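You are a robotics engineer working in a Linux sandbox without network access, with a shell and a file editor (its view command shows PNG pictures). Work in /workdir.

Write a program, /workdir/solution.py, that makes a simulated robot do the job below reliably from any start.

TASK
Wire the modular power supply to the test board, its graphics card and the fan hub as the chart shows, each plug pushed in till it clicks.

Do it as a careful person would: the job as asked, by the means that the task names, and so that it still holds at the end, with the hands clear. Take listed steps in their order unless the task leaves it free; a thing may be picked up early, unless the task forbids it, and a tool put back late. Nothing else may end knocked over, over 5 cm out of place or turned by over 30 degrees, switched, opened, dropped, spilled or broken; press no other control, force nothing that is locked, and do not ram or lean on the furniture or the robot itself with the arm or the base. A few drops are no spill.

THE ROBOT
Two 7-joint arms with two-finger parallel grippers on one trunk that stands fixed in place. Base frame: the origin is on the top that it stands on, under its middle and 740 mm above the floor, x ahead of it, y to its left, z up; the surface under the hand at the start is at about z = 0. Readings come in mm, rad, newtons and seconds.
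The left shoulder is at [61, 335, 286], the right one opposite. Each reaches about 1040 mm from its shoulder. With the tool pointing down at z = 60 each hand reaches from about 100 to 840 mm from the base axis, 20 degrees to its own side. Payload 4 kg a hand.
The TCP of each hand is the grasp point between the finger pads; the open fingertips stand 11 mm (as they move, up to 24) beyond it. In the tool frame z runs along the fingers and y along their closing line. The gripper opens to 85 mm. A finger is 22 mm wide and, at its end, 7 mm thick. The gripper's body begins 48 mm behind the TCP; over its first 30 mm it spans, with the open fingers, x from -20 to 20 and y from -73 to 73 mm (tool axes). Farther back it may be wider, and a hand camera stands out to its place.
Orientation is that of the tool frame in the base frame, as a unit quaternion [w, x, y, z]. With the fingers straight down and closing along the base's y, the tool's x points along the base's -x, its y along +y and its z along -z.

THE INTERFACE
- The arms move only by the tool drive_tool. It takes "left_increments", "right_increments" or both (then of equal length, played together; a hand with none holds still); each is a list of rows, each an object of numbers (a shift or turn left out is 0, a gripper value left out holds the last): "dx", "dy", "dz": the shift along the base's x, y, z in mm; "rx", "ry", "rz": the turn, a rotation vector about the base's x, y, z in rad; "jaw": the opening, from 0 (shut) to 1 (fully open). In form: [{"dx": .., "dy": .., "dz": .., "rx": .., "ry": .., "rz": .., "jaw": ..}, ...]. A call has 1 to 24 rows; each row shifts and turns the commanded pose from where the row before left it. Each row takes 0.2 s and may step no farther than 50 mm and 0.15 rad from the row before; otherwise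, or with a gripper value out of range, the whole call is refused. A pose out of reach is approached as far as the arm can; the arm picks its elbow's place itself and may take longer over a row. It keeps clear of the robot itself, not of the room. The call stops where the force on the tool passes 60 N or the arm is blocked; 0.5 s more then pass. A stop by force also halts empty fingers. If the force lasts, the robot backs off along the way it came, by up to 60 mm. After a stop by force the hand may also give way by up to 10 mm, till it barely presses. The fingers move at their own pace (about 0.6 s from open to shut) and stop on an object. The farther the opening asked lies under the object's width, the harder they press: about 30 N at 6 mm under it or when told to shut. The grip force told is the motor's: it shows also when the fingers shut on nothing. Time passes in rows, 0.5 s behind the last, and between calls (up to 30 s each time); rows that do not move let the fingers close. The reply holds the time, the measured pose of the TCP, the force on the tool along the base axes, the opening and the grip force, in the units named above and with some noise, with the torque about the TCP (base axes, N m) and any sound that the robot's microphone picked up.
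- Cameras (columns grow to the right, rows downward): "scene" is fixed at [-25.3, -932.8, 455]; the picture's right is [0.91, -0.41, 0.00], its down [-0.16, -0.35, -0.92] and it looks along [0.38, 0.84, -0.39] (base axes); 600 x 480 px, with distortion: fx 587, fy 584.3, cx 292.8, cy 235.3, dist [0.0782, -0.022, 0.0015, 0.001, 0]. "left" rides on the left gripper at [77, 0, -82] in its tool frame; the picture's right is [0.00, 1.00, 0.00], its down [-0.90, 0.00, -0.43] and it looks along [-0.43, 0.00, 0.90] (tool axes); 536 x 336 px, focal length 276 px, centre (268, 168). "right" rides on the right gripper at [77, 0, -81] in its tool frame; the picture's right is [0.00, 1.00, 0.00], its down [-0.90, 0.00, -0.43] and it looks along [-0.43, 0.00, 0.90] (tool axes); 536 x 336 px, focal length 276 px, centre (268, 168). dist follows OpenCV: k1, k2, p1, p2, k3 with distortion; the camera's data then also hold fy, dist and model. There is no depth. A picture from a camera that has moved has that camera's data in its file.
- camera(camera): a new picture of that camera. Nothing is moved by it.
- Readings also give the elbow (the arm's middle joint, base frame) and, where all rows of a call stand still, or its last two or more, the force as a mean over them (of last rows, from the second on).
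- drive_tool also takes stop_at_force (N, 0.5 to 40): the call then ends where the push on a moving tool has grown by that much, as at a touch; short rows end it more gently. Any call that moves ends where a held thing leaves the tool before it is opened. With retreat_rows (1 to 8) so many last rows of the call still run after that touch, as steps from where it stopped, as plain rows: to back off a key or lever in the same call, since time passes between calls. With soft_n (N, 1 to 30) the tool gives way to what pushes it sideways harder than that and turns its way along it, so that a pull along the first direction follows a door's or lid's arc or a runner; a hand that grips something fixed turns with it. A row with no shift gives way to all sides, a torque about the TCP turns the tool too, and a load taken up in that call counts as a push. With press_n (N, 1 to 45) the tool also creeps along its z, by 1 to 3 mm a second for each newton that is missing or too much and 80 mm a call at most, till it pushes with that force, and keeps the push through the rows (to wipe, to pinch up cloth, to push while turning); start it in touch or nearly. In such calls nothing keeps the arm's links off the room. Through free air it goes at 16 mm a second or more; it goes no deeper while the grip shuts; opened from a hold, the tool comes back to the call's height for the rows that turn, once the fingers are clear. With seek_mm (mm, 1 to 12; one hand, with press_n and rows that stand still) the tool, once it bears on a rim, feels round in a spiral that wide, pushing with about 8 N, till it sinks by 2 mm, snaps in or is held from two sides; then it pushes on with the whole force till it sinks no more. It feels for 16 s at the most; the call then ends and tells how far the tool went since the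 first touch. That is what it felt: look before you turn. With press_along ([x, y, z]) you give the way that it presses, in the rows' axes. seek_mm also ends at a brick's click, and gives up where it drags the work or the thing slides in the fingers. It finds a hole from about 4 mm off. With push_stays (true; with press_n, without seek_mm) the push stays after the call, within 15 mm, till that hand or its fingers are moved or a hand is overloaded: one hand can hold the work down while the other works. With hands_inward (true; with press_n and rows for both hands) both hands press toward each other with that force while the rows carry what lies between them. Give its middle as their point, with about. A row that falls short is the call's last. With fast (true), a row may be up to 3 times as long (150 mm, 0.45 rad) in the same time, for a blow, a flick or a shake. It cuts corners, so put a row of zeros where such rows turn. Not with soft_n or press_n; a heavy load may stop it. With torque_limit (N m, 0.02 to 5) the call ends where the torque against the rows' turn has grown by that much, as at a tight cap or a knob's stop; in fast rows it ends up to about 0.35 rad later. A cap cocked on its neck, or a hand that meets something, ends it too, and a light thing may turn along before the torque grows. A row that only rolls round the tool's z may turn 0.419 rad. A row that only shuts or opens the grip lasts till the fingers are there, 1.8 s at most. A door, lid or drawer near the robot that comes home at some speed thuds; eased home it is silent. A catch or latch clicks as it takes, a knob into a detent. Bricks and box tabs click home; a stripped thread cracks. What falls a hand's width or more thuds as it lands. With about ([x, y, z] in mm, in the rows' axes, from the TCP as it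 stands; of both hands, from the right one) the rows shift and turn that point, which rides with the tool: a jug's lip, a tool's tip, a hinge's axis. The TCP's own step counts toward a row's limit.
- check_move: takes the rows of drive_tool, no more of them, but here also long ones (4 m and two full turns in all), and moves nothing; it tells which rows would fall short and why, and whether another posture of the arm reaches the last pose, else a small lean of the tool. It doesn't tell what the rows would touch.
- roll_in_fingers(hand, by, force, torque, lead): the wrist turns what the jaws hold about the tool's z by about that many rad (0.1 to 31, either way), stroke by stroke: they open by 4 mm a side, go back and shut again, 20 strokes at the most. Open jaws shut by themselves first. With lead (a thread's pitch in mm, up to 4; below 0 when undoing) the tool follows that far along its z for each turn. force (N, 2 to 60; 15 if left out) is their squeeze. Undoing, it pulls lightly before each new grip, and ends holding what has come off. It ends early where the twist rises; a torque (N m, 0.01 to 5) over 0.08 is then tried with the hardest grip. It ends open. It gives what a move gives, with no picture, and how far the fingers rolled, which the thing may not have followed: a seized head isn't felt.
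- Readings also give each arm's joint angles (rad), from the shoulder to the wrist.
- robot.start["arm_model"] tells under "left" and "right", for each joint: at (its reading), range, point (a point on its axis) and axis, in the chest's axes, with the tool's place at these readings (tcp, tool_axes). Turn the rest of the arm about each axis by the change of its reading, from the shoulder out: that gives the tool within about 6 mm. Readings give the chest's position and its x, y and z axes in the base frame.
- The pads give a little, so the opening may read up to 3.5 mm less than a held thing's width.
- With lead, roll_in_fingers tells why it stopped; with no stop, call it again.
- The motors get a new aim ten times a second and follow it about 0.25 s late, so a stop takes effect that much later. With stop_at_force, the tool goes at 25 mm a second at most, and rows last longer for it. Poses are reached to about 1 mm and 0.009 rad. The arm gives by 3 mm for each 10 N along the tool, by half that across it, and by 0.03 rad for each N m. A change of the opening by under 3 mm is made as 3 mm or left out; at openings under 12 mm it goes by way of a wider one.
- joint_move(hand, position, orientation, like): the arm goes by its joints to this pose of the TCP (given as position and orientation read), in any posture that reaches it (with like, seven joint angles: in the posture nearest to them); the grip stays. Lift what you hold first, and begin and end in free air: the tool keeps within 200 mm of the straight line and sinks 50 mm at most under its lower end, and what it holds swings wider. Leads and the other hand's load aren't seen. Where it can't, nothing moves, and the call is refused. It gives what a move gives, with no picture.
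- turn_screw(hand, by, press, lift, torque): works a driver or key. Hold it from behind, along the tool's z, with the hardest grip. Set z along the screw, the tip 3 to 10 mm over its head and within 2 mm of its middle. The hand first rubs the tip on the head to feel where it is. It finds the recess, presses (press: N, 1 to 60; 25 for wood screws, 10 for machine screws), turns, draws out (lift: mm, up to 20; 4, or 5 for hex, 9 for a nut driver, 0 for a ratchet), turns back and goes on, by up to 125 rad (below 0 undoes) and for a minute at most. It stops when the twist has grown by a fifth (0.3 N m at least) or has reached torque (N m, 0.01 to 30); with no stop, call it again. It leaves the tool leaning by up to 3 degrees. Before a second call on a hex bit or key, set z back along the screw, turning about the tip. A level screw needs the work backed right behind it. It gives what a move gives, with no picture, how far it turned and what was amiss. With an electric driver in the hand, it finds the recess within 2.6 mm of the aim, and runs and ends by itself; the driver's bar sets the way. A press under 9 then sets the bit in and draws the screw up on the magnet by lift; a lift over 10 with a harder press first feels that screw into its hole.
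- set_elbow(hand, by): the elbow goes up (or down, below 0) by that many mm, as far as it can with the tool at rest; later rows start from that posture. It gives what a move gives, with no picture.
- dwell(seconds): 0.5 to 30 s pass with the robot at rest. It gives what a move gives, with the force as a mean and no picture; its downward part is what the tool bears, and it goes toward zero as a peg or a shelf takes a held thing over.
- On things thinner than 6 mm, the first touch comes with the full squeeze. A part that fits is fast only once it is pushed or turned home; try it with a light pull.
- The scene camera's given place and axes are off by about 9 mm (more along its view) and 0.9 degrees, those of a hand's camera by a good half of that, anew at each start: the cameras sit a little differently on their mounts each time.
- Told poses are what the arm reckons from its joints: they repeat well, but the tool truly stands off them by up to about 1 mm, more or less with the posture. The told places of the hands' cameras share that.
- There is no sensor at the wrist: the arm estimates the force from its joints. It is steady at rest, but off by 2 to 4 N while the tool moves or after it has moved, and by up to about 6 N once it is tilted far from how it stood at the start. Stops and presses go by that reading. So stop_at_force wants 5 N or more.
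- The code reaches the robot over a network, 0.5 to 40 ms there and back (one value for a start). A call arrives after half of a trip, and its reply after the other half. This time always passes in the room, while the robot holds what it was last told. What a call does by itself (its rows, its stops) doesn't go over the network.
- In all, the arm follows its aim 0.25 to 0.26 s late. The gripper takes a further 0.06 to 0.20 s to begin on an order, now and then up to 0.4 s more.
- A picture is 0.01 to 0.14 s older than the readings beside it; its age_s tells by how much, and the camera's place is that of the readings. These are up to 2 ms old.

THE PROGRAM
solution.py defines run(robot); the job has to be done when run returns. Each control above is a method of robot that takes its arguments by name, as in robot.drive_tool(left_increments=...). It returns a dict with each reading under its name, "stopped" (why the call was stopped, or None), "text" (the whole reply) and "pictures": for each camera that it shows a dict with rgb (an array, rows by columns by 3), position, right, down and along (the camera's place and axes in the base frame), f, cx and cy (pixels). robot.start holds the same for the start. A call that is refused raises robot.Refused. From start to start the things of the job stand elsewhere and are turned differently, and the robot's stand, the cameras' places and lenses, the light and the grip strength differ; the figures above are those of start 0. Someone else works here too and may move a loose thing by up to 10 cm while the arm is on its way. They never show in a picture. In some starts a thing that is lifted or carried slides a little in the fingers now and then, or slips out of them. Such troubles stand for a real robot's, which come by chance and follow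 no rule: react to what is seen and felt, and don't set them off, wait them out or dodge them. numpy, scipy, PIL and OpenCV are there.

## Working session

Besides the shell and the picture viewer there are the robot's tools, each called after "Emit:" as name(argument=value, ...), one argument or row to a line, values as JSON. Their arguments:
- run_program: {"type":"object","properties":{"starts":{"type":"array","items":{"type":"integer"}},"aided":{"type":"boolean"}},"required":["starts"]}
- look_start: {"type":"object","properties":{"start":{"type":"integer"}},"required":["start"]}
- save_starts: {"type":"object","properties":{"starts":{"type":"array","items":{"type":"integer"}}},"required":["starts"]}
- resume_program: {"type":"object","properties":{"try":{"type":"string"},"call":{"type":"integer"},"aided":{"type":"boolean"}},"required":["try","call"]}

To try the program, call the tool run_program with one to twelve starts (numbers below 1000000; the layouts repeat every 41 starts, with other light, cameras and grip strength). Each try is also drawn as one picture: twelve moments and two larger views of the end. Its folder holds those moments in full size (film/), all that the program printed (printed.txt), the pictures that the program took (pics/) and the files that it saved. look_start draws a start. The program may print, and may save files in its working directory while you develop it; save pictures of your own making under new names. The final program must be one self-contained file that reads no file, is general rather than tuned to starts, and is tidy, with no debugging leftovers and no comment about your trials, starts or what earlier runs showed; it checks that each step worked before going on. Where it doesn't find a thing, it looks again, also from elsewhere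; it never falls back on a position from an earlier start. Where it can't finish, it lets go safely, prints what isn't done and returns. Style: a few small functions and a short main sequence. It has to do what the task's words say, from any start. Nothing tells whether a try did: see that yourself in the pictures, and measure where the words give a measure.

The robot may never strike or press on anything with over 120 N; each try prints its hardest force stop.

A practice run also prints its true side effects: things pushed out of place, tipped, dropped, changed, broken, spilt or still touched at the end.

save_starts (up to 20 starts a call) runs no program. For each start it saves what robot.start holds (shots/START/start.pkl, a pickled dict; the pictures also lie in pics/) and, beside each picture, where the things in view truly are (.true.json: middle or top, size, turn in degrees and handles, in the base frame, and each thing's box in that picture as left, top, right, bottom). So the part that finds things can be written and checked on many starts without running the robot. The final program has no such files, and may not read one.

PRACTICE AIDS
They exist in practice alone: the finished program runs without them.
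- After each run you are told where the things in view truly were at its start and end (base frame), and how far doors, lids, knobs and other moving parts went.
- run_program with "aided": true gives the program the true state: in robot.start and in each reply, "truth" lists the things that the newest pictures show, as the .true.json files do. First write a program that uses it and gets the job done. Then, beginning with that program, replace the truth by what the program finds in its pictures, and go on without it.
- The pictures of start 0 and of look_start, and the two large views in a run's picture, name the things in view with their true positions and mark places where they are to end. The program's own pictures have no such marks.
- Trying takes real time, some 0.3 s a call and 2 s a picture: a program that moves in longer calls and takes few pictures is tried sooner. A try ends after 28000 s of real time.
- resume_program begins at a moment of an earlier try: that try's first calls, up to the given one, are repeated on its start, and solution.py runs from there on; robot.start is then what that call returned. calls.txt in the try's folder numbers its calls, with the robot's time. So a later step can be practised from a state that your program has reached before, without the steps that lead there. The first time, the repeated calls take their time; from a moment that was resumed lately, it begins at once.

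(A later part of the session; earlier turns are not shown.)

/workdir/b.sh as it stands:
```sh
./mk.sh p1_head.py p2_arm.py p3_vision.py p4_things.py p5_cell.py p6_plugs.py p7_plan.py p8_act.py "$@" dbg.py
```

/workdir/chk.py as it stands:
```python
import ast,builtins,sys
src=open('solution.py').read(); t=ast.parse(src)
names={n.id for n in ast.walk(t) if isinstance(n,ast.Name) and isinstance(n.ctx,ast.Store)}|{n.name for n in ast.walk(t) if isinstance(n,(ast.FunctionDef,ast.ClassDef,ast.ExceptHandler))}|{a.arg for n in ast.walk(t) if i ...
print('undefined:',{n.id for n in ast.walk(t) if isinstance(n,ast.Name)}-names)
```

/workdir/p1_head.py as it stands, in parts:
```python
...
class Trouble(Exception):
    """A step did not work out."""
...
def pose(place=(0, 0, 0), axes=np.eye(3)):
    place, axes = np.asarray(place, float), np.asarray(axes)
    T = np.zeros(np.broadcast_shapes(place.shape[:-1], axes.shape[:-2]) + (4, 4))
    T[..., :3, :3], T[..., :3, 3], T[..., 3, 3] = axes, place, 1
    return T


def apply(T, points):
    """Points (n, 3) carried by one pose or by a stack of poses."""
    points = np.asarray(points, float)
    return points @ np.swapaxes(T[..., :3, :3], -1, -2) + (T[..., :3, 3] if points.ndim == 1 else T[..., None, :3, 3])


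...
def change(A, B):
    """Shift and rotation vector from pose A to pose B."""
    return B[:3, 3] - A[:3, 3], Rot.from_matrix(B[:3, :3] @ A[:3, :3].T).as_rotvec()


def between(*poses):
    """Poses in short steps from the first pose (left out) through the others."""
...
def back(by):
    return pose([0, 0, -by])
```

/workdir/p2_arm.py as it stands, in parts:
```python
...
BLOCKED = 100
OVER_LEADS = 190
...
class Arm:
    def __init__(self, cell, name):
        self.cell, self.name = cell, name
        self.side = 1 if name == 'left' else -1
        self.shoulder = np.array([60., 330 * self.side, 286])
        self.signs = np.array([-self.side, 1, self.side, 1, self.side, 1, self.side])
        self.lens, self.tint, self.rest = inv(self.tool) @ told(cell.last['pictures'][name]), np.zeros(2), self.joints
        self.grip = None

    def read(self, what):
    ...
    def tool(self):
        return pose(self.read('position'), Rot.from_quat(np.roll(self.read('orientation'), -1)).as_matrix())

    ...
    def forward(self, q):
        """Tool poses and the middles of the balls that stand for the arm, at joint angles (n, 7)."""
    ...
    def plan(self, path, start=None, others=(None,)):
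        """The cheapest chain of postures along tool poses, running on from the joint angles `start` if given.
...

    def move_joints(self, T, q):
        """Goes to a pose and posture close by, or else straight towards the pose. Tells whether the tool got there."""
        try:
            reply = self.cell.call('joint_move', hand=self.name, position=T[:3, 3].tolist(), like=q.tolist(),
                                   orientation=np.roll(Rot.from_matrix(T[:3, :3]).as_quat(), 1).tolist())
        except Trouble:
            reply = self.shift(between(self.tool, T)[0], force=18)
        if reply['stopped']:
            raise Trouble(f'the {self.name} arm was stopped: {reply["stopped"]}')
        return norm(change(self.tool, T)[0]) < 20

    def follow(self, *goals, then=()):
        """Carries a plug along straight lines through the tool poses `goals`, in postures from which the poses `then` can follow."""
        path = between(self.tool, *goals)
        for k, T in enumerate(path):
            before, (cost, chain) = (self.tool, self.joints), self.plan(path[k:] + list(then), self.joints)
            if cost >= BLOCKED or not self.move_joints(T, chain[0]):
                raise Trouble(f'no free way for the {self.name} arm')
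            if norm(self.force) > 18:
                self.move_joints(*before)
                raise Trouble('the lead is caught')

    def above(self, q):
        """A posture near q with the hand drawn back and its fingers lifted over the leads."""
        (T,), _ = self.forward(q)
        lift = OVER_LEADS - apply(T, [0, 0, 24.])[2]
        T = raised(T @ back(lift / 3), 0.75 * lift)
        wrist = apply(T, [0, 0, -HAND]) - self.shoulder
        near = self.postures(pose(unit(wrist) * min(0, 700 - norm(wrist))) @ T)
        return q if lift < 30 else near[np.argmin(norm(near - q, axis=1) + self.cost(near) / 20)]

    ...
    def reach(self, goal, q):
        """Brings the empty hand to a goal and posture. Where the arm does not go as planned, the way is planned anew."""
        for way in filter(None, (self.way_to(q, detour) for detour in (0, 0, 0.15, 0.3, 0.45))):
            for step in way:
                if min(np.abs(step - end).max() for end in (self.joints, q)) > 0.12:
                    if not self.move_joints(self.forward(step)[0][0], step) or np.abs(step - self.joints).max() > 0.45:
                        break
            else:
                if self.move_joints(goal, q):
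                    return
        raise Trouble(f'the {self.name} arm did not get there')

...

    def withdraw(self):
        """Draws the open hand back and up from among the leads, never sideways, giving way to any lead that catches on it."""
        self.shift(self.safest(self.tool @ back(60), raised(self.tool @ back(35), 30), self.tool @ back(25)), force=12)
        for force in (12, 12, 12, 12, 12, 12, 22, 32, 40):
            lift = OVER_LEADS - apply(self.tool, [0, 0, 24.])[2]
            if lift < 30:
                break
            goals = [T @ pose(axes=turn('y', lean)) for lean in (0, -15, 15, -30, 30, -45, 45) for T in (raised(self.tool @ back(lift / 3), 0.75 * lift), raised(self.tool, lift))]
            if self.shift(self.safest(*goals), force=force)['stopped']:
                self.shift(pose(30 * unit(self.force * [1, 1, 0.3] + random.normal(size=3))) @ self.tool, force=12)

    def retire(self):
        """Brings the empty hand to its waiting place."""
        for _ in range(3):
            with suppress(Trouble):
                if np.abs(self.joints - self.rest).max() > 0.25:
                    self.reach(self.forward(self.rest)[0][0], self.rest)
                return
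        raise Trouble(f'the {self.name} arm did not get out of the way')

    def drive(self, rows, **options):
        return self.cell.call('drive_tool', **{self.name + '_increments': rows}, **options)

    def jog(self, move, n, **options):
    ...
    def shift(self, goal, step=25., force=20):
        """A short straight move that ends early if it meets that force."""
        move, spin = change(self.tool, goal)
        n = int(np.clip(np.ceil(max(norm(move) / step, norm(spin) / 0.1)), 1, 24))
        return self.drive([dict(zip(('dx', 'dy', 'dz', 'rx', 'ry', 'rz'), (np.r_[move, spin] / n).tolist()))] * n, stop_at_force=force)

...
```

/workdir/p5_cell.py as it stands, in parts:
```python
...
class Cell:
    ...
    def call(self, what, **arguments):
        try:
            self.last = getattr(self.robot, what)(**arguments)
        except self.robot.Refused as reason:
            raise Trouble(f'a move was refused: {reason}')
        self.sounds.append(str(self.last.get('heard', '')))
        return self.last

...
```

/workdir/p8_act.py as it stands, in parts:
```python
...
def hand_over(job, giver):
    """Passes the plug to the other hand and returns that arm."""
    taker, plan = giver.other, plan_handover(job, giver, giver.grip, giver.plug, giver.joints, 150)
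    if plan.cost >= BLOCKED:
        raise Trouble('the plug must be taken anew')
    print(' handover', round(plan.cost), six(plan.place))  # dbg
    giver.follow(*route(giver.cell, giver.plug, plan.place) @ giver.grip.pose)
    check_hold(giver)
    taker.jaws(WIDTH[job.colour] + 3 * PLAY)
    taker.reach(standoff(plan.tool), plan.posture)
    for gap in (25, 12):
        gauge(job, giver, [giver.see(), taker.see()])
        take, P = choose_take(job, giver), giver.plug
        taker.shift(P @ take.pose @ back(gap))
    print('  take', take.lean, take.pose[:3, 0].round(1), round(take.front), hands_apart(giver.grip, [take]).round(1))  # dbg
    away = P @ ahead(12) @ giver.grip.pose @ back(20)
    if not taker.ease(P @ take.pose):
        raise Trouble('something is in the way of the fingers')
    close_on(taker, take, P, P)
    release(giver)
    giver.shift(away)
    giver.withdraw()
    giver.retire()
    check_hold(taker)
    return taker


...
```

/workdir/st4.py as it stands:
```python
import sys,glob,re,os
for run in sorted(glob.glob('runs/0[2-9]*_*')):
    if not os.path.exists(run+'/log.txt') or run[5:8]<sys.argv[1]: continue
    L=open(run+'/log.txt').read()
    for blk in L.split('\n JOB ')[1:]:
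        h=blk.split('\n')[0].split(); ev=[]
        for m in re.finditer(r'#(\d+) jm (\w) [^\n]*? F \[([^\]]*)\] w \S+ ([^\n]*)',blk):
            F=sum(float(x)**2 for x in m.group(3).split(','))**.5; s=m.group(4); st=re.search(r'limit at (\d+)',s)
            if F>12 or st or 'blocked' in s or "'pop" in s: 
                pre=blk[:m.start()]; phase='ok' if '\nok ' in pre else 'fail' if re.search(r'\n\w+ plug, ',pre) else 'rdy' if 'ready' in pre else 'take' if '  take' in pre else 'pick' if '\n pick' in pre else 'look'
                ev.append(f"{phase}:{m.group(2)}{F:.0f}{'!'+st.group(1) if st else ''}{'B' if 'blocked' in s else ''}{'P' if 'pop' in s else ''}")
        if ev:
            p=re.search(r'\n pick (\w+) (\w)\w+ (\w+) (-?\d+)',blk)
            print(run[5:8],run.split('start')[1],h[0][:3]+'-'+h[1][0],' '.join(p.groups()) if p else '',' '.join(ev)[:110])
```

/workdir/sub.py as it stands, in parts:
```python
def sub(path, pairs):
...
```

```bash
cd /workdir && cat p5_cell.py p6_plugs.py; cat mk.sh; ls runs | tail -40
```

```text
# ---------------------------------------------------------------- the work cell

SURROUNDINGS = {(name, colour): Shape(carried(inv(T), fixture.parts), 2, 35 if name == 'test board' else 45)
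                for name, fixture in FIXTURES.items() for colour, T in fixture.sockets.items()}


class Cell:
    """The robot and what it knows of the things around it."""

    def __init__(self, robot):
        self.robot, self.last, self.sounds = robot, robot.start, []
        self.things, self.seated, self.keep_out = {}, {}, [(pose(), UNSEEN)]
        self.left, self.right = self.arms = Arm(self, 'left'), Arm(self, 'right')

    def call(self, what, **arguments):
        try:
            self.last = getattr(self.robot, what)(**arguments)
        except self.robot.Refused as reason:
            raise Trouble(f'a move was refused: {reason}')
        self.sounds.append(str(self.last.get('heard', '')))
        return self.last

    def heard(self, sound, since):
        return sum(sounds.count(sound) for sounds in self.sounds[since:])

    def known(self, arms=None, fixtures=True):
        """The poses and boxes of what the cameras are expected to show."""
        hands = [(arm.tool, hand_parts(arm.width)) for arm in arms or self.arms]
        return hands + [*self.seated.values()] + [*self.things.values()] * fixtures

    def clearance(self, points, table=True):
        """The distance from points to the table, the things on it and the robot's mast."""
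        x, y, z = np.moveaxis(points, -1, 0)
        mast = np.stack([40 - 0.35 * (np.clip(z, 100, 700) - 100), 0 * y, np.minimum(z, 700)], -1)
        gaps = np.minimum(z if table else np.inf, norm(points - mast, axis=-1) - 45)
        loop = [(self.things['power supply'][0], BLACK_LOOP)] if sum(colour == 'black' for _, colour in self.seated) == 2 else []
        for T, parts in [*self.things.values(), *self.seated.values(), *self.keep_out, *loop]:
            gaps = np.minimum(gaps, parts_gap(points @ inv(T)[:3, :3].T + inv(T)[:3, 3], parts))
        return gaps

    def hidden(self, point, eyes, arm):
        """From which eyes a known thing or the arm's hand covers the point."""
        ways = (eyes - point).astype('f')
        return np.any([ray_hits(apply(inv(T), point), ways @ T[:3, :3], part) < 1 for T, parts in self.known([arm]) for part in parts], 0)

    def take_turn(self, point):
        """The arm on the side of a point, with the other one out of its way."""
        arm = self.left if point[1] > 0 else self.right
        arm.other.retire()
        return arm

    def done(self, job):
        return (job.fixture, job.colour) in self.seated

    def socket(self, job):
        return self.things[job.fixture][0] @ FIXTURES[job.fixture].sockets[job.colour]


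def parts_gap(points, parts):
    low, high = np.array([(part.low, part.high) for part in parts], 'f').transpose(1, 2, 0)
    out = [np.maximum(low[k] - points[..., k, None].astype('f'), points[..., k, None].astype('f') - high[k]) for k in range(3)]
    return (np.sqrt(sum(np.maximum(k, 0) ** 2 for k in out)) + np.minimum(np.maximum(np.maximum(out[0], out[1]), out[2]), 0)).min(-1)


def quality(shape, views, T):
    """The shares of a shape's edges and colours that the views bear out."""
    edges, colours, rims, faces = sum(view.score(shape, T[None, None], 0) for view in views).ravel()
    return edges / (rims + 20), colours / (faces + 20)


def calibrate(arm, targets):
    """Takes pictures from above, and finds from them the colour of the mat and, by the fingers, how the camera truly sits."""
    shots = [(arm.look(np.array(target), 400, UP), arm.tool) for target in targets]
    arm.tint = np.median([mat_tint(view.picture['rgb']) for view, _ in shots], 0)
    seeds = nudge(random.normal(size=(3000, 6)) * [6, 6, 9, 0, 0, 0], np.zeros(3))
    fingers, _ = fit(Shape(pads(arm.width), 2), [View(view.picture, arm.lens, arm.tint) for view, _ in shots], seeds,
                     [1, 1, 1, 0.2, 0.2, 0.2], fading(2.5, 40), straying(pose(), [6, 6, 6, 0.4, 0.4, 0.4]), most=40)
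    arm.lens = inv(fingers[0]) @ arm.lens
    return [View(view.picture, tool @ arm.lens, arm.tint, [(tool, hand_parts(85))]) for view, tool in shots]


def survey(cell):
    """Finds the fixtures and the chart from above, and gives each arm a place to wait at."""
    views = [view for arm in cell.arms for view in calibrate(arm, [(300, 130 * arm.side, 0), (380, 220 * arm.side, 0), (300, 330 * arm.side, 0)])]
    shape, grid = Shape(BENCH, 20), np.mgrid[280:700:25, -400:150:25, 0:1].reshape(3, -1).T
    bench = fit(shape, views, pose(grid), [1, 1, 0, 0, 0, 0.3], fading(12, 12), most=4)[0][0]
    print('bench', six(bench), np.round(quality(shape, views, bench), 2))  # dbg
    if quality(shape, views, bench)[1] < 0.2:
        raise Trouble('the power supply and the test board were not found')
    seeds = bench @ nudge(random.uniform(-1, 1, (1500, 6)) * [60, 70, 0, 0, 0, 12] + [0, 305, 0, 0, 0, 0], np.zeros(3))
    chart = fit(Shape(CHART_FOOT, 8), views, seeds, [1, 3, 0, 0, 0, 0.4], fading(6, 12), most=6)[0][0]
    cell.things = {name: (bench @ fixture.place, fixture.parts) for name, fixture in FIXTURES.items()}
    cell.things['chart'], cell.keep_out = (chart @ CHART_LEAN, CHART), [(bench, WALLS)]
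    for arm in cell.arms:
        waits = [arm.plan([pose([250, y * arm.side, 400], turn('ZY', 0, 180))]) for y in ((430, 400) if arm.side > 0 else (580, 550))]
        arm.rest = min(waits, key=lambda wait: wait[0])[1][0]
        arm.retire()


def measure_fixture(cell, job, slant=0.5):
    """Looks at the job's socket from close by, slanting off its axis, and corrects the pose of its fixture. Returns the views."""
    socket, (T, parts) = cell.socket(job), cell.things[job.fixture]
    arm, shape = cell.take_turn(socket[:3, 3]), Shape(parts, 2 if job.fixture == 'fan hub' else 5)
    ways = unit(UP - 0.65 / slant * socket[:3, 0]) + [(0, -0.35, 0), (0, 0.35, 0)] - slant * socket[2, 0] * socket[:3, 2]
    shots = [(arm.look(socket[:3, 3], 170, way), cell.known(fixtures=False)) for way in ways]
    views = [view.among(rest) for view, rest in shots]
    seeds = T @ nudge(random.normal(size=(100, 6)) * [4, 4, 0, 0, 0, 0.5], np.zeros(3))
    found = fit(shape, views, seeds, [1, 1, 0, 0, 0, 0.3], fading(2, 14), straying(T, [4, 4, 1, 1, 1, 0.4]), most=4)[0][0]
    print(' fixture', job.fixture, six(found), six(inv(T) @ found), np.round(quality(shape, views, found), 2))  # dbg
    cell.things[job.fixture] = found, parts
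    return [view.among(rest + [*cell.things.values()]) for view, rest in shots]


def locate_socket(job, arm, view):
    """Where the job's socket appears to be in a view, in which the arm holds a plug before it."""
    socket = arm.cell.socket(job)
    view = view.among(arm.cell.known(fixtures=False) + [(arm.plug, plug_parts(job.colour))])
    seeds = socket @ pose(random.normal(size=(150, 3)) * 2)
    return fit(SURROUNDINGS[job.fixture, job.colour], [view], seeds, [1, 1, 1, 0, 0, 0], fading(1, 10), straying(socket, [1.5] * 6, [view]), most=3)[0][0]


# ---------------------------------------------------------------- finding plugs

PLUGS = {colour: Shape(plug_parts(colour), 2 if colour != 'black' else 2.5) for colour in WIDTH}
CORNERS = {colour: [p for part in plug_parts(colour) for p in itertools.product(*zip(part.low, part.high))] for colour in WIDTH}
HEART = np.array([-3., 0, 1])


def spots(cell, colour, views, low, high, step):
    """The points between two corners at which the views agree best on a lump of a plug's colour."""
    def votes(what, blur):
        evidence, seen = np.array([view.glance(what, points, blur) for view in views]).transpose(1, 0, 2)
        return ((evidence + 1) * seen).sum(0) / np.maximum(seen.sum(0), 2)
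    points = np.mgrid[tuple(slice(a, b, step) for a, b in zip(low, high))].reshape(3, -1).T.astype(float)
    points = points[votes(colour, 4.5) > 0.65 + 0.003 * points[:, 2]]
    points, found = points[cell.clearance(points) > 1], []
    worth = votes(colour, 4.5) - 0.3 * votes(colour, 10 + WIDTH[colour] / 2) - 0.004 * points[:, 2]
    if colour == 'white':  # So much else is white that its yellow lead must show beside it.
        worth += 2 * np.minimum(votes(STRANDS[colour], 14), 0.5)
    while len(points) and len(found) < 8:
        near = norm(points - points[worth.argmax()], axis=1) < 14 + WIDTH[colour] / 2
        found.append(points[near & (worth > worth.max() - 0.2)].mean(0))
        points, worth = points[~near], worth[~near]
    return found


def fit_plug(colour, views, spot):
    """The pose of the plug at a spot, however it lies. One that seems to hover just over the table is set down on it."""
    shape, wide, n = PLUGS[colour], WIDTH[colour], 2000
    axes = np.concatenate([Rot.random(n // 2, random).as_matrix(), turn('ZYX', *(random.normal(size=(3, n // 2)) * [[500], [10], [20]]))])
    seeds = pose(spot + random.normal(size=(n, 3)) * 2, axes) @ pose(random.normal(size=(n, 1)) * [0, wide / 5, 0] - HEART)
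    height = lambda poses: apply(poses, CORNERS[colour])[..., 2].min(-1)
    sunk = lambda poses: 4 * np.minimum(height(poses) + 0.5, 0) ** 2
    seeds[:, 2, 3] -= np.minimum(height(seeds), 0)
    spread = [1, wide / 20, 1, 4, 4, 2 + 30 / wide]
    best = fit(shape, views, seeds, spread, fading(2.2, 10), sunk, most=40, keep=4)[0][0]
    flips = [pose([-3.5 * (end > 0), y, 0], turn('xz', roll, end)) for roll in (0, 90, 180, 270) for end in (0, 180) for y in (-wide / 5, 0, wide / 5)]
    P = fit(shape, views, best @ flips, spread, fading(1.2, 14), sunk, most=24, keep=8)[0][0]
    sight = np.mean([view.camera[:3, 3] for view in views], 0) - P[:3, 3]
    return P, pose(-sight / sight[2] * height(P) * (height(P) < 3)) @ P


def look_closely(arm, spot):
    first = arm.look(spot, 165, (-0.3, 0.3 * arm.side, 1))
    return [first, arm.look(spot, 165, UP, [first])]


def plugs_near(arm, colour, spot, most, strict):
    """Looks closely at a spot and at the plugs around it. Returns their poses and the views."""
    views, aims, found = [], [], []
    for _ in range(3):
        aims.append(spot)
        views += look_closely(arm, spot)
        points = spots(arm.cell, colour, views, np.maximum(aims[0] - [90, 90, 40], [70, -1e3, 4]), aims[0] + [90, 90, 30], 3)[:most + 1]
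        spot = next((point for point in points[:most] if norm(aims - point, axis=1).min() > 35), None)
        if spot is None:
            break
    for point in points:
        seen, P = fit_plug(colour, views, point)
        edges, colours = quality(PLUGS[colour], views, seen)
        note('plug', colour, P, round(seen[2, 3] - P[2, 3], 1), round(edges, 2), round(colours, 2))  # dbg
        if edges * (colours + 0.3) > strict and all(norm(change(P, other)[0]) > 12 for other in found):
            found.append(P)
            if len(found) == most:
                break
    return found, views


def find_plugs(cell, job):
    """Searches for the lead's loose plugs, where it is expected first and then over the whole table. Yields them with their views."""
    job.views, visited = [], [(0, 0, 0)]
    for middle in (job.near, job.near + random.normal(size=3) * [60, 60, 0], (300, -330, 0), (300, 330, 0), (330, 0, 0)):
        arm = cell.take_turn(middle)
        with suppress(Trouble):
            job.views = job.views[-4:] + [arm.look(np.array(middle), 370, (0, 0.3 * side, 1)) for side in (arm.side, -arm.side)]
            fresh = [spot for spot in spots(cell, job.colour, job.views, (90, -650, 6), (640, 650, 130), 5) if norm(visited - spot, axis=1).min() > 50
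                     and (job.anchor is None or norm(spot - job.anchor[:3, 3]) < LEAD[job.colour])]
            for spot in fresh[:2]:
                note('spot', job.colour, pose(spot))  # dbg
                visited.append(spot)
                yield plugs_near(cell.take_turn(spot), job.colour, spot, 2 if job.anchor is None else 1, 0.19 * 0.75 ** job.vain_searches)


def refit(colour, views, P, doubt):
    """The pose of a plug that is expected at P, give or take `doubt`. A single view must make a strong case for a large change."""
    def search(doubt):
        seeds = P @ nudge(random.normal(size=(800, 6)) * doubt * np.linspace(0, 2, 800)[:, None], HEART)
        poses, worths = fit(PLUGS[colour], views, seeds, np.minimum(doubt, [1, 1, 1, 4, 4, 3]), fading(max(1, doubt[2] / 3), 14), straying(P, doubt, views), most=10)
        return poses[0], worths[0]
    (close, worth), (far, more) = search(np.minimum(doubt, [0.6, 0.6, 0.6, 1.5, 1.5, 1.5])), search(np.array(doubt))
    found = far if more > (max(worth + 18, 10) if len(views) == 1 else worth) else close
    note('refit', colour, found, six(inv(P) @ found), round(worth), round(more), np.round(quality(PLUGS[colour], views, found), 2))  # dbg
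    return found


def trace(cell, colour, views, P):
    """Points 10 mm apart along a lead, from the back of its plug on."""
    bends, n = np.zeros((12, 3)), 1000
    for spread in (0.15, 0.12, 0.1, 0.08, 0.06, 0.04, 0.03):
        tried = bends + random.normal(size=(n, 12, 3)) * spread * random.random((n, 1, 1))
        points = apply(P, [-13., 0, 0]) + 10 * np.cumsum(unit(np.cumsum(tried, 1) - P[:3, 0]), 1)
        evidence, seen = np.array([view.glance(STRANDS[colour], points.reshape(-1, 3), 15 * spread + 1) for view in views]).transpose(1, 0, 2)
        worth = ((evidence + 0.6) * seen).sum(0).reshape(n, -1) - 10 * (tried ** 2).sum(2) + 0.3 * np.minimum(cell.clearance(points) - 2, 0)
        bends = tried[(best := np.argsort(-worth.sum(1)))[:15]].mean(0)
    borne_out = ((evidence + 0.65) * seen).sum(0).reshape(n, -1)[best[0]] > 0
    return points[best[0]][:np.argmin([*(borne_out[1:] | borne_out[:-1]), False]) + 1]


def along_lead(cell, job, plug, views):
    """Follows a lead away from its plug. Yields where the plug would be if the lead ended sooner, with views of what comes after."""
    for _ in range(3):
        if len(lead := trace(cell, job.colour, views, plug)) < 7:
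            return
        plug = pointing(lead[-4], unit(lead[-5] - lead[-3])) @ ahead(13)
        views = look_closely(cell.take_turn(lead[-1]), lead[-1])
        note('standin', job.colour, plug, len(lead))  # dbg
        yield plug, views


def plug_in_socket(job, views):
    """The pose of a plug that is seen in the job's socket, by the lead that comes out of it; else None."""
    near = straying(job.socket @ ahead(-2), [4, 1, 1, 2, 4, 4])
    penalty = lambda poses: near(poses) + 10 * np.maximum((inv(job.socket) @ poses)[..., 0, 3] - 1, 0) ** 2
    seeds = job.socket @ pose(random.uniform(-8, 1, (800, 1)) * [1, 0, 0]) @ nudge(random.normal(size=(800, 6)) * [0, 0.5, 0.5, 1, 3, 3], np.array([5., 0, 0]))
    P = fit(PLUGS[job.colour], views, seeds, [1, 0.7, 0.7, 1, 2, 2], fading(0.6, 10), penalty, most=12)[0][0]
    evidence, seen = np.array([view.glance(STRANDS[job.colour], apply(P, np.mgrid[-44:-28:2, -2:3:2, 0:1].reshape(3, -1).T), 1.5) for view in views]).transpose(1, 0, 2)
    sign = np.where(seen, evidence, -0.7).mean() + 2 * quality(PLUGS[job.colour], views, P)[0]
    print('  in socket?', round(float(sign), 2), six(inv(job.socket) @ P))  # dbg
    return P if sign > (0.2 if job.colour == 'white' else -0.2) else None  # The black lead has yellow strands, too.
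#!/bin/bash
cat "$@" > solution.py
042_start168
042_start170
042_start171
042_start172
042_start174
042_start176
042_start185
042_start189
042_start192
042_start203
043_start205
043_start216
043_start218
043_start219
043_start220
043_start221
043_start222
043_start223
043_start225
043_start243
044_start251
044_start255
044_start265
044_start268
044_start270
044_start272
044_start275
044_start276
044_start277
044_start278
044_start279
044_start282
045_start270
046_start265
047_start270
048_start275
049_start270
050_start282
051_start282
052_start270
```

```bash
cd /workdir && grep -n "stopped\|passed\|force" runs/052_start270/log.txt | grep -v "stop_at_force\b.*}  *$" | head -5; grep -n "handover\|take \|JOB\|plug, \|pop" runs/052_start270/log.txt | head -40; python3 st4.py 42 | tail -60
```

```text
202:    #167 dr r 478.9 [306.3, 8.6, 156.0] F [1.4, 0.8, 1.6] T [-0.08, 0.19, 0.1] w 14.9 39.7 {'stop_at_force': 6} stopped in row 9 (right hand): the force on the tool changed by as much as was asked; the commanded pose now l 
434:    #349 jm l 822.4 [400.3, 28.5, 211.3] e 107.6 q [0.4, 0.2, -0.3, 2.1, 0.0, 0.4, 1.4] dq 0.49 F [-3.6, -12.2, -9.7] w 24.8 stopped (left hand): the force on the tool passed its limit at 82 N (the readings are from after the stop); the commanded pose is now the measured one 
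435:    #350 jm l 823.7 [400.8, 35.0, 219.3] e 207.8 q [0.6, 0.2, -0.2, 2.1, 0.2, 0.4, 1.4] dq 0.78 F [1.0, -12.8, -6.2] w 20.5 stopped (left hand): the force on the tool passed its limit at 102 N (the readings are from after the stop); the commanded pose is now the measured one 
457:    #365 dr r 850.5 [411.0, -180.3, 85.7] F [-0.9, 0.4, -1.1] T [0.08, -0.09, -0.05] w 14.3 39.9 {'stop_at_force': 6} stopped in row 7 (right hand): the force on the tool changed by as much as was asked (hand on the other arm);  
462:    #369 dr r 856.4 [413.2, -186.3, 85.7] F [-0.6, 1.9, -2.2] T [-0.3, 0.12, 0.04] w 14.3 39.6 {'stop_at_force': 6} stopped in row 7 (right hand): the force on the tool changed by as much as was asked (hand on the other arm);  
1: JOB red test board 0 connect
85:red plug, test board: no loose plug was found that a hand can get at
93: JOB red test board 1 connect
131:  option handover left nose 0 [-1. -0.  0.] 13 49.9 1.1 73.3
132:  option handover left nose 0 [1. 0. 0.] 13 49.9 2.9 78.2
133:  option handover left nose -10 [-1.  -0.   0.2] 17 52.1 0.7 76.6
134:  option handover left nose -10 [ 1.   0.  -0.2] 17 52.1 2.9 85.7
135:  option handover left nose 0 [-1. -0.  0.] 13 55.7 1.1 82.4
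136:  option handover right nose 10 [1.  0.  0.2] 11 50.9 7.3 74.5
137:  option handover right nose 10 [-1.  -0.  -0.2] 11 50.9 8.9 76.6
138: pick handover left nose 0 13 [370.6 324.7   5.1  -0.5   0.1  -2.7] 73
151: handover 26 [440.2 186.5 140.1 -14.8  47.9  48. ]
169:  take 100 [-0.2  0.   1. ] -3 [6.3]
228: JOB red power supply 0 connect
283:red plug, power supply: the jaws missed the plug
291: JOB red power supply 1 connect
344:red plug, power supply: the plug must be taken anew
356: JOB red power supply 2 connect
386:  option handover left nose 150 [-0.9  0.   0.5] 5 58.9 0.9 89.5
387:  option handover left nose 160 [-0.9  0.   0.3] 9 59.3 0.8 92.0
388:  option handover left nose 170 [-1.  -0.   0.2] 11 59.6 0.9 94.2
389:  option handover left nose -180 [-1.  0. -0.] 13 61.0 1.1 99.4
390:  option handover left nose 170 [ 1.  -0.  -0.2] 11 59.6 3.4 93.4
391:  option handover right nose 150 [-0.9  0.   0.5] 5 58.9 1.9 97.1
392:  option handover right nose 160 [-0.9  0.   0.3] 9 59.3 2.2 102.5
393:  option handover right nose 150 [ 0.9 -0.  -0.5] 5 58.9 5.5 102.0
394:  option handover right nose 160 [ 0.9 -0.  -0.3] 9 59.3 6.2 109.8
395:  option handover right nose 150 [-0.9  0.   0.5] 4 69.3 2.1 111.5
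396: pick handover left nose 150 5 [390.8 215.1  10.7 116.9 111.8 -23.9] 89
409: handover 31 [ 451.2 -152.4  192.8   58.9   87.8  -53.3]
427:  take 10 [-1.  -0.  -0.2] -5 [4.5]
436:    #351 jm l 826.3 [388.1, 227.1, 335.0] e 0.6 q [0.7, -0.1, 0.2, 2.0, 0.2, 1.0, 2.2] dq 0.05 F [-0.9, 0.7, 0.8] w 17.6  {'heard': 'pop'}
550:red plug, power supply: the plug has turned in the fingers
590: JOB red power supply 3 connect
710: JOB red test board 2 connect
893:red plug, test board: no loose plug was found that a hand can get at
897: JOB red power supply 4 lift_clear
932:    #759 dr l 1568.2 [372.9, -183.3, 73.0] F [-0.6, 0.1, 2.2] T [0.18, 0.07, -0.04] w 14.9 40.2 {'stop_at_force': 40}  {'heard': 'pop'}
934:red plug, power supply: no free way for the left arm
950: JOB red test board 3 connect
```

```bash
cd /workdir && sed -n 409,440p runs/052_start270/log.txt | cut -c1-260; cat st4.py; python3 st4.py 40 | tail -50; cat st5.py; python3 st5.py 42
```

```text
 handover 31 [ 451.2 -152.4  192.8   58.9   87.8  -53.3]
    #328 jm l 790.6 [391.6, 227.5, 113.6] e 0.5 q [0.4, 0.4, -0.0, 2.1, 0.2, 0.7, 1.1] dq 0.01 F [-0.4, 0.5, -0.2] w 11.9  
    #329 jm l 792.3 [408.9, 107.8, 139.5] e 0.2 q [0.2, 0.4, -0.3, 2.0, -0.1, 0.6, 1.1] dq 0.01 F [-1.8, 0.2, 1.2] w 11.9  
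    #330 jm l 793.8 [426.2, -12.3, 165.3] e 0.7 q [0.1, 0.5, -0.6, 2.0, -0.3, 0.3, 1.1] dq 0.02 F [-1.2, 1.1, 3.2] w 11.9  
    #331 jm l 795.8 [444.0, -131.6, 192.3] e 0.4 q [0.0, 0.7, -0.9, 2.0, -0.4, -0.1, 1.0] dq 0.06 F [-1.7, -0.3, 2.3] w 11.9  
    #332 dr r 796.7 [250.0, -549.9, 400.0] F [-0.5, 1.4, 0.8] T [-0.03, -0.05, 0.01] w 35.6 0.0   
    #333 jm r 799.0 [309.6, -520.9, 431.5] e 0.7 q [-2.0, 0.1, -1.0, 1.5, 2.7, -1.7, 0.8] dq 0.08 F [-3.0, 1.0, -0.6] w 35.6  
    #334 jm r 801.1 [380.0, -476.0, 416.7] e 0.2 q [-1.5, 0.4, -0.8, 1.5, 2.6, -1.7, 0.3] dq 0.07 F [-1.5, 0.0, -2.5] w 35.6  
    #335 jm r 803.5 [457.2, -385.6, 348.7] e 0.6 q [-1.1, 0.8, -0.6, 1.4, 2.5, -1.7, -0.2] dq 0.02 F [-1.3, 0.6, -1.1] w 35.1  
    #336 jm r 805.7 [480.5, -227.1, 231.2] e 0.5 q [-0.6, 1.2, -0.5, 1.4, 2.4, -1.7, -0.8] dq 0.02 F [-0.2, -0.1, -1.9] w 35.1  
    #337 snap 53 left
    #338 snap 54 right
  refit red [ 452.  -151.8  191.7] [ 120   81 -169] [ 1.   0.6  0.1  0.1 -1.5  1.2] 79 83 [0.23 0.36] | truth-est [ 0.  -0.4  0.3] yaw -72.0 tilt 11 z [181.0, 220.0]
    #339 dr r 809.0 [466.9, -194.5, 209.5] F [0.2, 0.6, -1.9] T [0.48, -0.32, 0.22] w 35.6 0.1 {'stop_at_force': 20}  
    #340 snap 55 left
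    #341 snap 56 right
  refit red [ 452.3 -151.6  191.7] [ 116   81 -173] [-0.1  0.3 -0.1 -0.1 -0.3  0.7] 86 87 [0.25 0.34] | truth-est [ 0.1 -0.6  0.3] yaw -72.0 tilt 11 z [181.0, 220.0]
    #342 dr r 811.0 [463.0, -181.5, 209.3] F [-1.3, -0.1, -3.0] T [0.56, -0.23, -0.1] w 35.1 0.0 {'stop_at_force': 20}  
  take 10 [-1.  -0.  -0.2] -5 [4.5]
    #343 dr r 812.6 [459.2, -170.8, 209.2] F [-1.3, -0.2, -2.8] T [0.59, -0.24, -0.18] w 35.1 0.1 {'stop_at_force': 8}  
    #344 dr r 813.7 [459.2, -170.8, 209.2] F [-0.5, 0.0, -2.8] T [0.59, -0.18, -0.11] w 14.9 39.5   
    #345 dr l 814.6 [443.7, -131.3, 191.9] F [-1.7, -0.4, 2.7] T [0.43, 0.05, 0.14] w 25.7 0.0   
    #346 dr l 815.8 [438.7, -114.9, 193.1] F [-2.6, -0.2, 3.5] T [0.37, -0.23, 0.35] w 25.7 0.1 {'stop_at_force': 20}  
    #347 dr l 818.7 [424.5, -71.8, 231.8] F [-0.6, -1.1, 2.0] T [0.53, -0.11, 0.16] w 25.7 0.0 {'stop_at_force': 12}  
    #348 jm l 820.9 [412.0, -2.0, 206.1] e 2.1 q [0.1, 0.4, -0.6, 2.0, -0.1, 0.4, 1.4] dq 0.04 F [-0.6, -4.6, -3.8] w 25.1  
    #349 jm l 822.4 [400.3, 28.5, 211.3] e 107.6 q [0.4, 0.2, -0.3, 2.1, 0.0, 0.4, 1.4] dq 0.49 F [-3.6, -12.2, -9.7] w 24.8 stopped (left hand): the force on the tool passed its limit at 82 N (the readings are from after the stop); the commanded pose is now t
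    #350 jm l 823.7 [400.8, 35.0, 219.3] e 207.8 q [0.6, 0.2, -0.2, 2.1, 0.2, 0.4, 1.4] dq 0.78 F [1.0, -12.8, -6.2] w 20.5 stopped (left hand): the force on the tool passed its limit at 102 N (the readings are from after the stop); the commanded pose is now t
    #351 jm l 826.3 [388.1, 227.1, 335.0] e 0.6 q [0.7, -0.1, 0.2, 2.0, 0.2, 1.0, 2.2] dq 0.05 F [-0.9, 0.7, 0.8] w 17.6  {'heard': 'pop'}
    #352 jm l 829.1 [250.0, 399.8, 400.6] e 0.6 q [0.9, -0.5, 0.7, 1.8, 0.3, 1.7, 2.9] dq 0.02 F [0.0, 0.0, 0.2] w 17.6  
    #353 jm r 830.4 [430.1, -160.5, 189.2] e 0.5 q [-0.3, 0.9, -0.3, 1.6, 2.5, -1.5, -0.5] dq 0.04 F [-0.2, 1.5, -2.4] w 14.3  
    #354 jm r 832.0 [411.8, -167.2, 164.0] e 0.5 q [0.0, 0.7, 0.0, 1.7, 2.5, -1.3, -0.2] dq 0.02 F [0.9, 1.0, -1.7] w 14.3  
    #355 jm r 833.8 [393.8, -174.4, 138.1] e 0.7 q [0.4, 0.4, 0.3, 2.0, 2.6, -0.9, -0.1] dq 0.01 F [0.4, 2.7, -2.2] w 14.3  
import sys,glob,re,os
for run in sorted(glob.glob('runs/0[2-9]*_*')):
    if not os.path.exists(run+'/log.txt') or run[5:8]<sys.argv[1]: continue
    L=open(run+'/log.txt').read()
    for blk in L.split('\n JOB ')[1:]:
        h=blk.split('\n')[0].split(); ev=[]
        for m in re.finditer(r'#(\d+) jm (\w) [^\n]*? F \[([^\]]*)\] w \S+ ([^\n]*)',blk):
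            F=sum(float(x)**2 for x in m.group(3).split(','))**.5; s=m.group(4); st=re.search(r'limit at (\d+)',s)
            if F>12 or st or 'blocked' in s or "'pop" in s: 
                pre=blk[:m.start()]; phase='ok' if '\nok ' in pre else 'fail' if re.search(r'\n\w+ plug, ',pre) else 'rdy' if 'ready' in pre else 'take' if '  take' in pre else 'pick' if '\n pick' in pre else 'look'
                ev.append(f"{phase}:{m.group(2)}{F:.0f}{'!'+st.group(1) if st else ''}{'B' if 'blocked' in s else ''}{'P' if 'pop' in s else ''}")
        if ev:
            p=re.search(r'\n pick (\w+) (\w)\w+ (\w+) (-?\d+)',blk)
            print(run[5:8],run.split('start')[1],h[0][:3]+'-'+h[1][0],' '.join(p.groups()) if p else '',' '.join(ev)[:110])
import sys,glob,re,os,collections
C=collections.defaultdict(list)
for run in sorted(glob.glob('runs/0[2-9]*_*')):
    if not os.path.exists(run+'/log.txt') or run[5:8]<sys.argv[1]: continue
    L=open(run+'/log.txt').read()
    for blk in L.split('\n JOB ')[1:]:
        h=blk.split('\n')[0].split()
        if h[0]=='black' or h[-1]=='lift_clear': continue
        p=re.search(r'\n pick (\w+) (\w)\w+ (\w+) (-?\d+)',blk); t=re.search(r'\n\w+ plug, [^:]*: (?:the )?(.*)',blk)
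        if not p: continue
        lean=int(p.group(4)); use=p.group(1)
        key=(h[0][:3]+'-'+h[1][0],use,p.group(3) if use!='socket' else '','up' if abs(lean)>90 and p.group(3)!='flat' and use!='table' else '')
        r=t.group(1)[:10] if t else 'ok'
        if use=='table' and r=='plug must ': r='ok'
        C[key].append(r+('P' if "'pop" in blk and use!='socket' else ''))
for k in sorted(C,key=str): print(*k,'|',dict(collections.Counter(C[k]).most_common()))
```

```bash
cd /workdir && ls runs/044_start251 | head -20; python3 st5.py 042; python3 st4.py 040 | tail -70
```

```text
calls.pkl
calls.txt
film
film.png
log.txt
notes.pkl
pics
printed.txt
snap_000.pkl
snap_001.pkl
snap_002.pkl
snap_003.pkl
snap_004.pkl
snap_005.pkl
snap_006.pkl
snap_007.pkl
snap_008.pkl
snap_009.pkl
snap_010.pkl
snap_011.pkl
blu-f handover flat  | {'ok': 2}
blu-f handover nose  | {'ok': 29, 'right arm ': 2}
blu-f handover nose up | {'ok': 2}
blu-f table body  | {'ok': 2}
blu-f table lead  | {'ok': 3}
blu-p socket   | {'ok': 40, 'plug slipp': 2}
blu-p table body  | {'ok': 2}
red-p handover flat  | {'ok': 17, 'right arm ': 1, 'lead is caP': 1, 'no free waP': 1, 'plug has t': 1}
red-p handover nose  | {'something ': 1, 'plug slippP': 1}
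red-p handover nose up | {'ok': 7, 'something ': 1, 'lead is caP': 1, 'okP': 1, 'plug has tP': 1}
red-p socket   | {'ok': 6}
red-p table body  | {'ok': 8, 'plug slipp': 1}
red-p table lead  | {'jaws misse': 5, 'ok': 5}
red-t handover flat  | {'ok': 2, 'plug did n': 1}
red-t handover nose  | {'ok': 36, 'something ': 3, 'plug slipp': 1, 'jaws misse': 1, 'left arm w': 1}
red-t handover nose up | {'ok': 3}
red-t socket   | {'ok': 5, 'no free wa': 1}
red-t socket  up | {'ok': 1, 'plug slipp': 1}
red-t table body  | {'jaws misse': 1}
red-t table lead  | {'ok': 4, 'jaws misse': 2, 'plug is no': 1}
whi-p handover flat  | {'ok': 8, 'plug has t': 1, 'plug slipp': 1, 'plug must ': 1}
whi-p handover nose up | {'ok': 3, 'jaws misse': 1}
whi-p socket   | {'ok': 21, 'plug did n': 2, 'plug must ': 1}
whi-p table lead  | {'ok': 2}
whi-t handover flat  | {'ok': 2}
whi-t handover nose  | {'ok': 33, 'right arm ': 1, 'plug must ': 1}
whi-t handover nose up | {'ok': 2}
whi-t socket   | {'plug slipp': 2}
whi-t table lead  | {'jaws misse': 3, 'ok': 3}
040 132 bla-t handover r nose -50 fail:r22
040 144 blu-f handover r flat 170 fail:r27 fail:r3P
042 168 blu-f table r lead 0 fail:r14B fail:r23 fail:r20
042 172 red-p handover r flat 10 take:l21 fail:l11B fail:l3P
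042 192 red-p handover r flat 20 take:l31 fail:l2P
042 192 red-p table l lead 45 fail:l23 fail:l13 fail:l40 fail:l16 fail:l36
042 192 red-p handover l nose -50 take:r4P
042 192 red-t socket l body 60 pick:l28
043 205 bla-t handover r nose 0 ok:r16
043 216 red-p handover l nose 170 take:r20 fail:r33 fail:r19 fail:r27
043 218 bla-t table r lead 0 fail:r18 fail:r16
043 220 whi-t socket l body 80 pick:l16
044 255 bla-t handover r nose -50 ok:r18
044 268 bla-t handover l nose 150 take:l17!83 take:l17!84 take:l19!77 fail:l4!69P
044 270 bla-t socket l body 60 ok:l10B ok:l9B ok:l13!80
044 270 bla-t handover r flat -160 ok:r19
044 270 red-p handover l nose 160 take:l3P
046 265 bla-t handover r nose 20 ok:l27 ok:l26P ok:l14B ok:l28
052 270 red-p handover l nose 150 take:l16!82 take:l14!102 take:l1P
```

```bash
cd /workdir && cat > e_safe.py <<'EOF'
from sub import sub
sub('p2_arm.py', [
("        self.grip = None\n", "        self.grip = self.snag = None\n"),
(("    def move_joints(self, T, q):", "    def above(self, q):"), '''    def move_joints(self, T, q):
        """Goes to a pose and posture close by, and back again if it is held back. Tells whether the tool got there.

        Where that is refused, or near a place where a lead may catch the empty hand, it feels its way straight towards the pose."""
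        before, reply = self.tool, None
        if self.grip or self.snag is None or norm(change(before, self.snag)[0]) > 200:
            self.snag = None
            with suppress(Trouble):
                reply = self.cell.call('joint_move', hand=self.name, position=T[:3, 3].tolist(), like=q.tolist(),
                                       orientation=np.roll(Rot.from_matrix(T[:3, :3]).as_quat(), 1).tolist())
        if (reply or self.shift(between(before, T)[0], force=16))['stopped'] or norm(self.force) > 18:
            self.snag = self.tool
            self.shift(before)
            raise Trouble(f'the {self.name} arm was held back')
        return norm(change(self.tool, T)[0]) < 20

    def follow(self, *goals, then=()):
        """Carries a plug along straight lines through the tool poses `goals`, in postures from which the poses `then` can follow."""
        path = between(self.tool, *goals)
        for k, T in enumerate(path):
            cost, chain = self.plan(path[k:] + list(then), self.joints)
            if cost >= BLOCKED or not self.move_joints(T, chain[0]):
                raise Trouble(f'no free way for the {self.name} arm')

'''),
("for detour in (0, 0, 0.15, 0.3, 0.45))", "for detour in (0, 0, 0, 0, 0.15, 0.3, 0.45))"),
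("    def withdraw(self):\n", "    def withdraw(self, height=OVER_LEADS):\n"),
("            lift = OVER_LEADS - apply(self.tool, [0, 0, 24.])[2]\n", "            lift = height - apply(self.tool, [0, 0, 24.])[2]\n"),
(("    def retire(self):", "    def drive(self"), '''    def retire(self):
        """Brings the empty hand to its waiting place."""
        for _ in range(3):
            try:
                if np.abs(self.joints - self.rest).max() > 0.25:
                    self.reach(self.forward(self.rest)[0][0], self.rest)
                return
            except Trouble:
                self.withdraw(min(self.tool[2, 3] + 70, 350))
        raise Trouble(f'the {self.name} arm did not get out of the way')

'''),
])
sub('p8_act.py', [
("    giver.withdraw()\n", "    giver.withdraw(max(P[2, 3] + 100, OVER_LEADS))\n    giver.snag = away\n"),
])
EOF
cat sub.py; python3 e_safe.py && ./b.sh && python3 chk.py; sed -n 128,160p p2_arm.py
```

```text
def sub(path, pairs):
    s=open(path).read()
    for a,b in pairs:
        if isinstance(a,tuple):
            i=s.index(a[0]); j=s.index(a[1],i) if a[1] else len(s); s=s[:i]+b+s[j:]
        else:
            assert a in s,(path,a); s=s.replace(a,b)
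    open(path,'w').write(s)
undefined: set()

        `others` tells where the other arm stands at each pose; its last entry holds for the remaining ones."""
        last, total, trail = (self.joints if start is None else start)[None], np.zeros(1), []
        for k, T in enumerate(path):
            q = self.postures(T)
            jump = np.abs(q[:, None] - last[None])
            swerve = jump[..., 1] * np.maximum(jump[..., 0], jump[..., 2]) + jump[..., 4] * jump[..., 5]
            rough = 20 * swerve ** 2 + BLOCKED * ((jump.max(2) > 1.3) | (swerve > 0.45))
            through = total + 0.3 * (jump ** 2).sum(2) + rough * (start is not None or k > 0)
            trail.append((q, through.argmin(1)))
            cost = self.cost(q, others[min(k, len(others) - 1)])
            total, last = through.min(1) + np.where(cost < BLOCKED, cost / np.sqrt(len(path)), cost), q
        k, chain = total.argmin(), []
        for q, back in reversed(trail):
            chain.insert(0, q[k])
            k = back[k]
        return total.min(), chain

    def move_joints(self, T, q):
        """Goes to a pose and posture close by, and back again if it is held back. Tells whether the tool got there.

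        Where that is refused, or near a place where a lead may catch the empty hand, it feels its way straight towards the pose."""
        before, reply = self.tool, None
        if self.grip or self.snag is None or norm(change(before, self.snag)[0]) > 200:
            self.snag = None
            with suppress(Trouble):
                reply = self.cell.call('joint_move', hand=self.name, position=T[:3, 3].tolist(), like=q.tolist(),
                                       orientation=np.roll(Rot.from_matrix(T[:3, :3]).as_quat(), 1).tolist())
        if (reply or self.shift(between(before, T)[0], force=16))['stopped'] or norm(self.force) > 18:
            self.snag = self.tool
            self.shift(before)
            raise Trouble(f'the {self.name} arm was held back')
        return norm(change(self.tool, T)[0]) < 20
```

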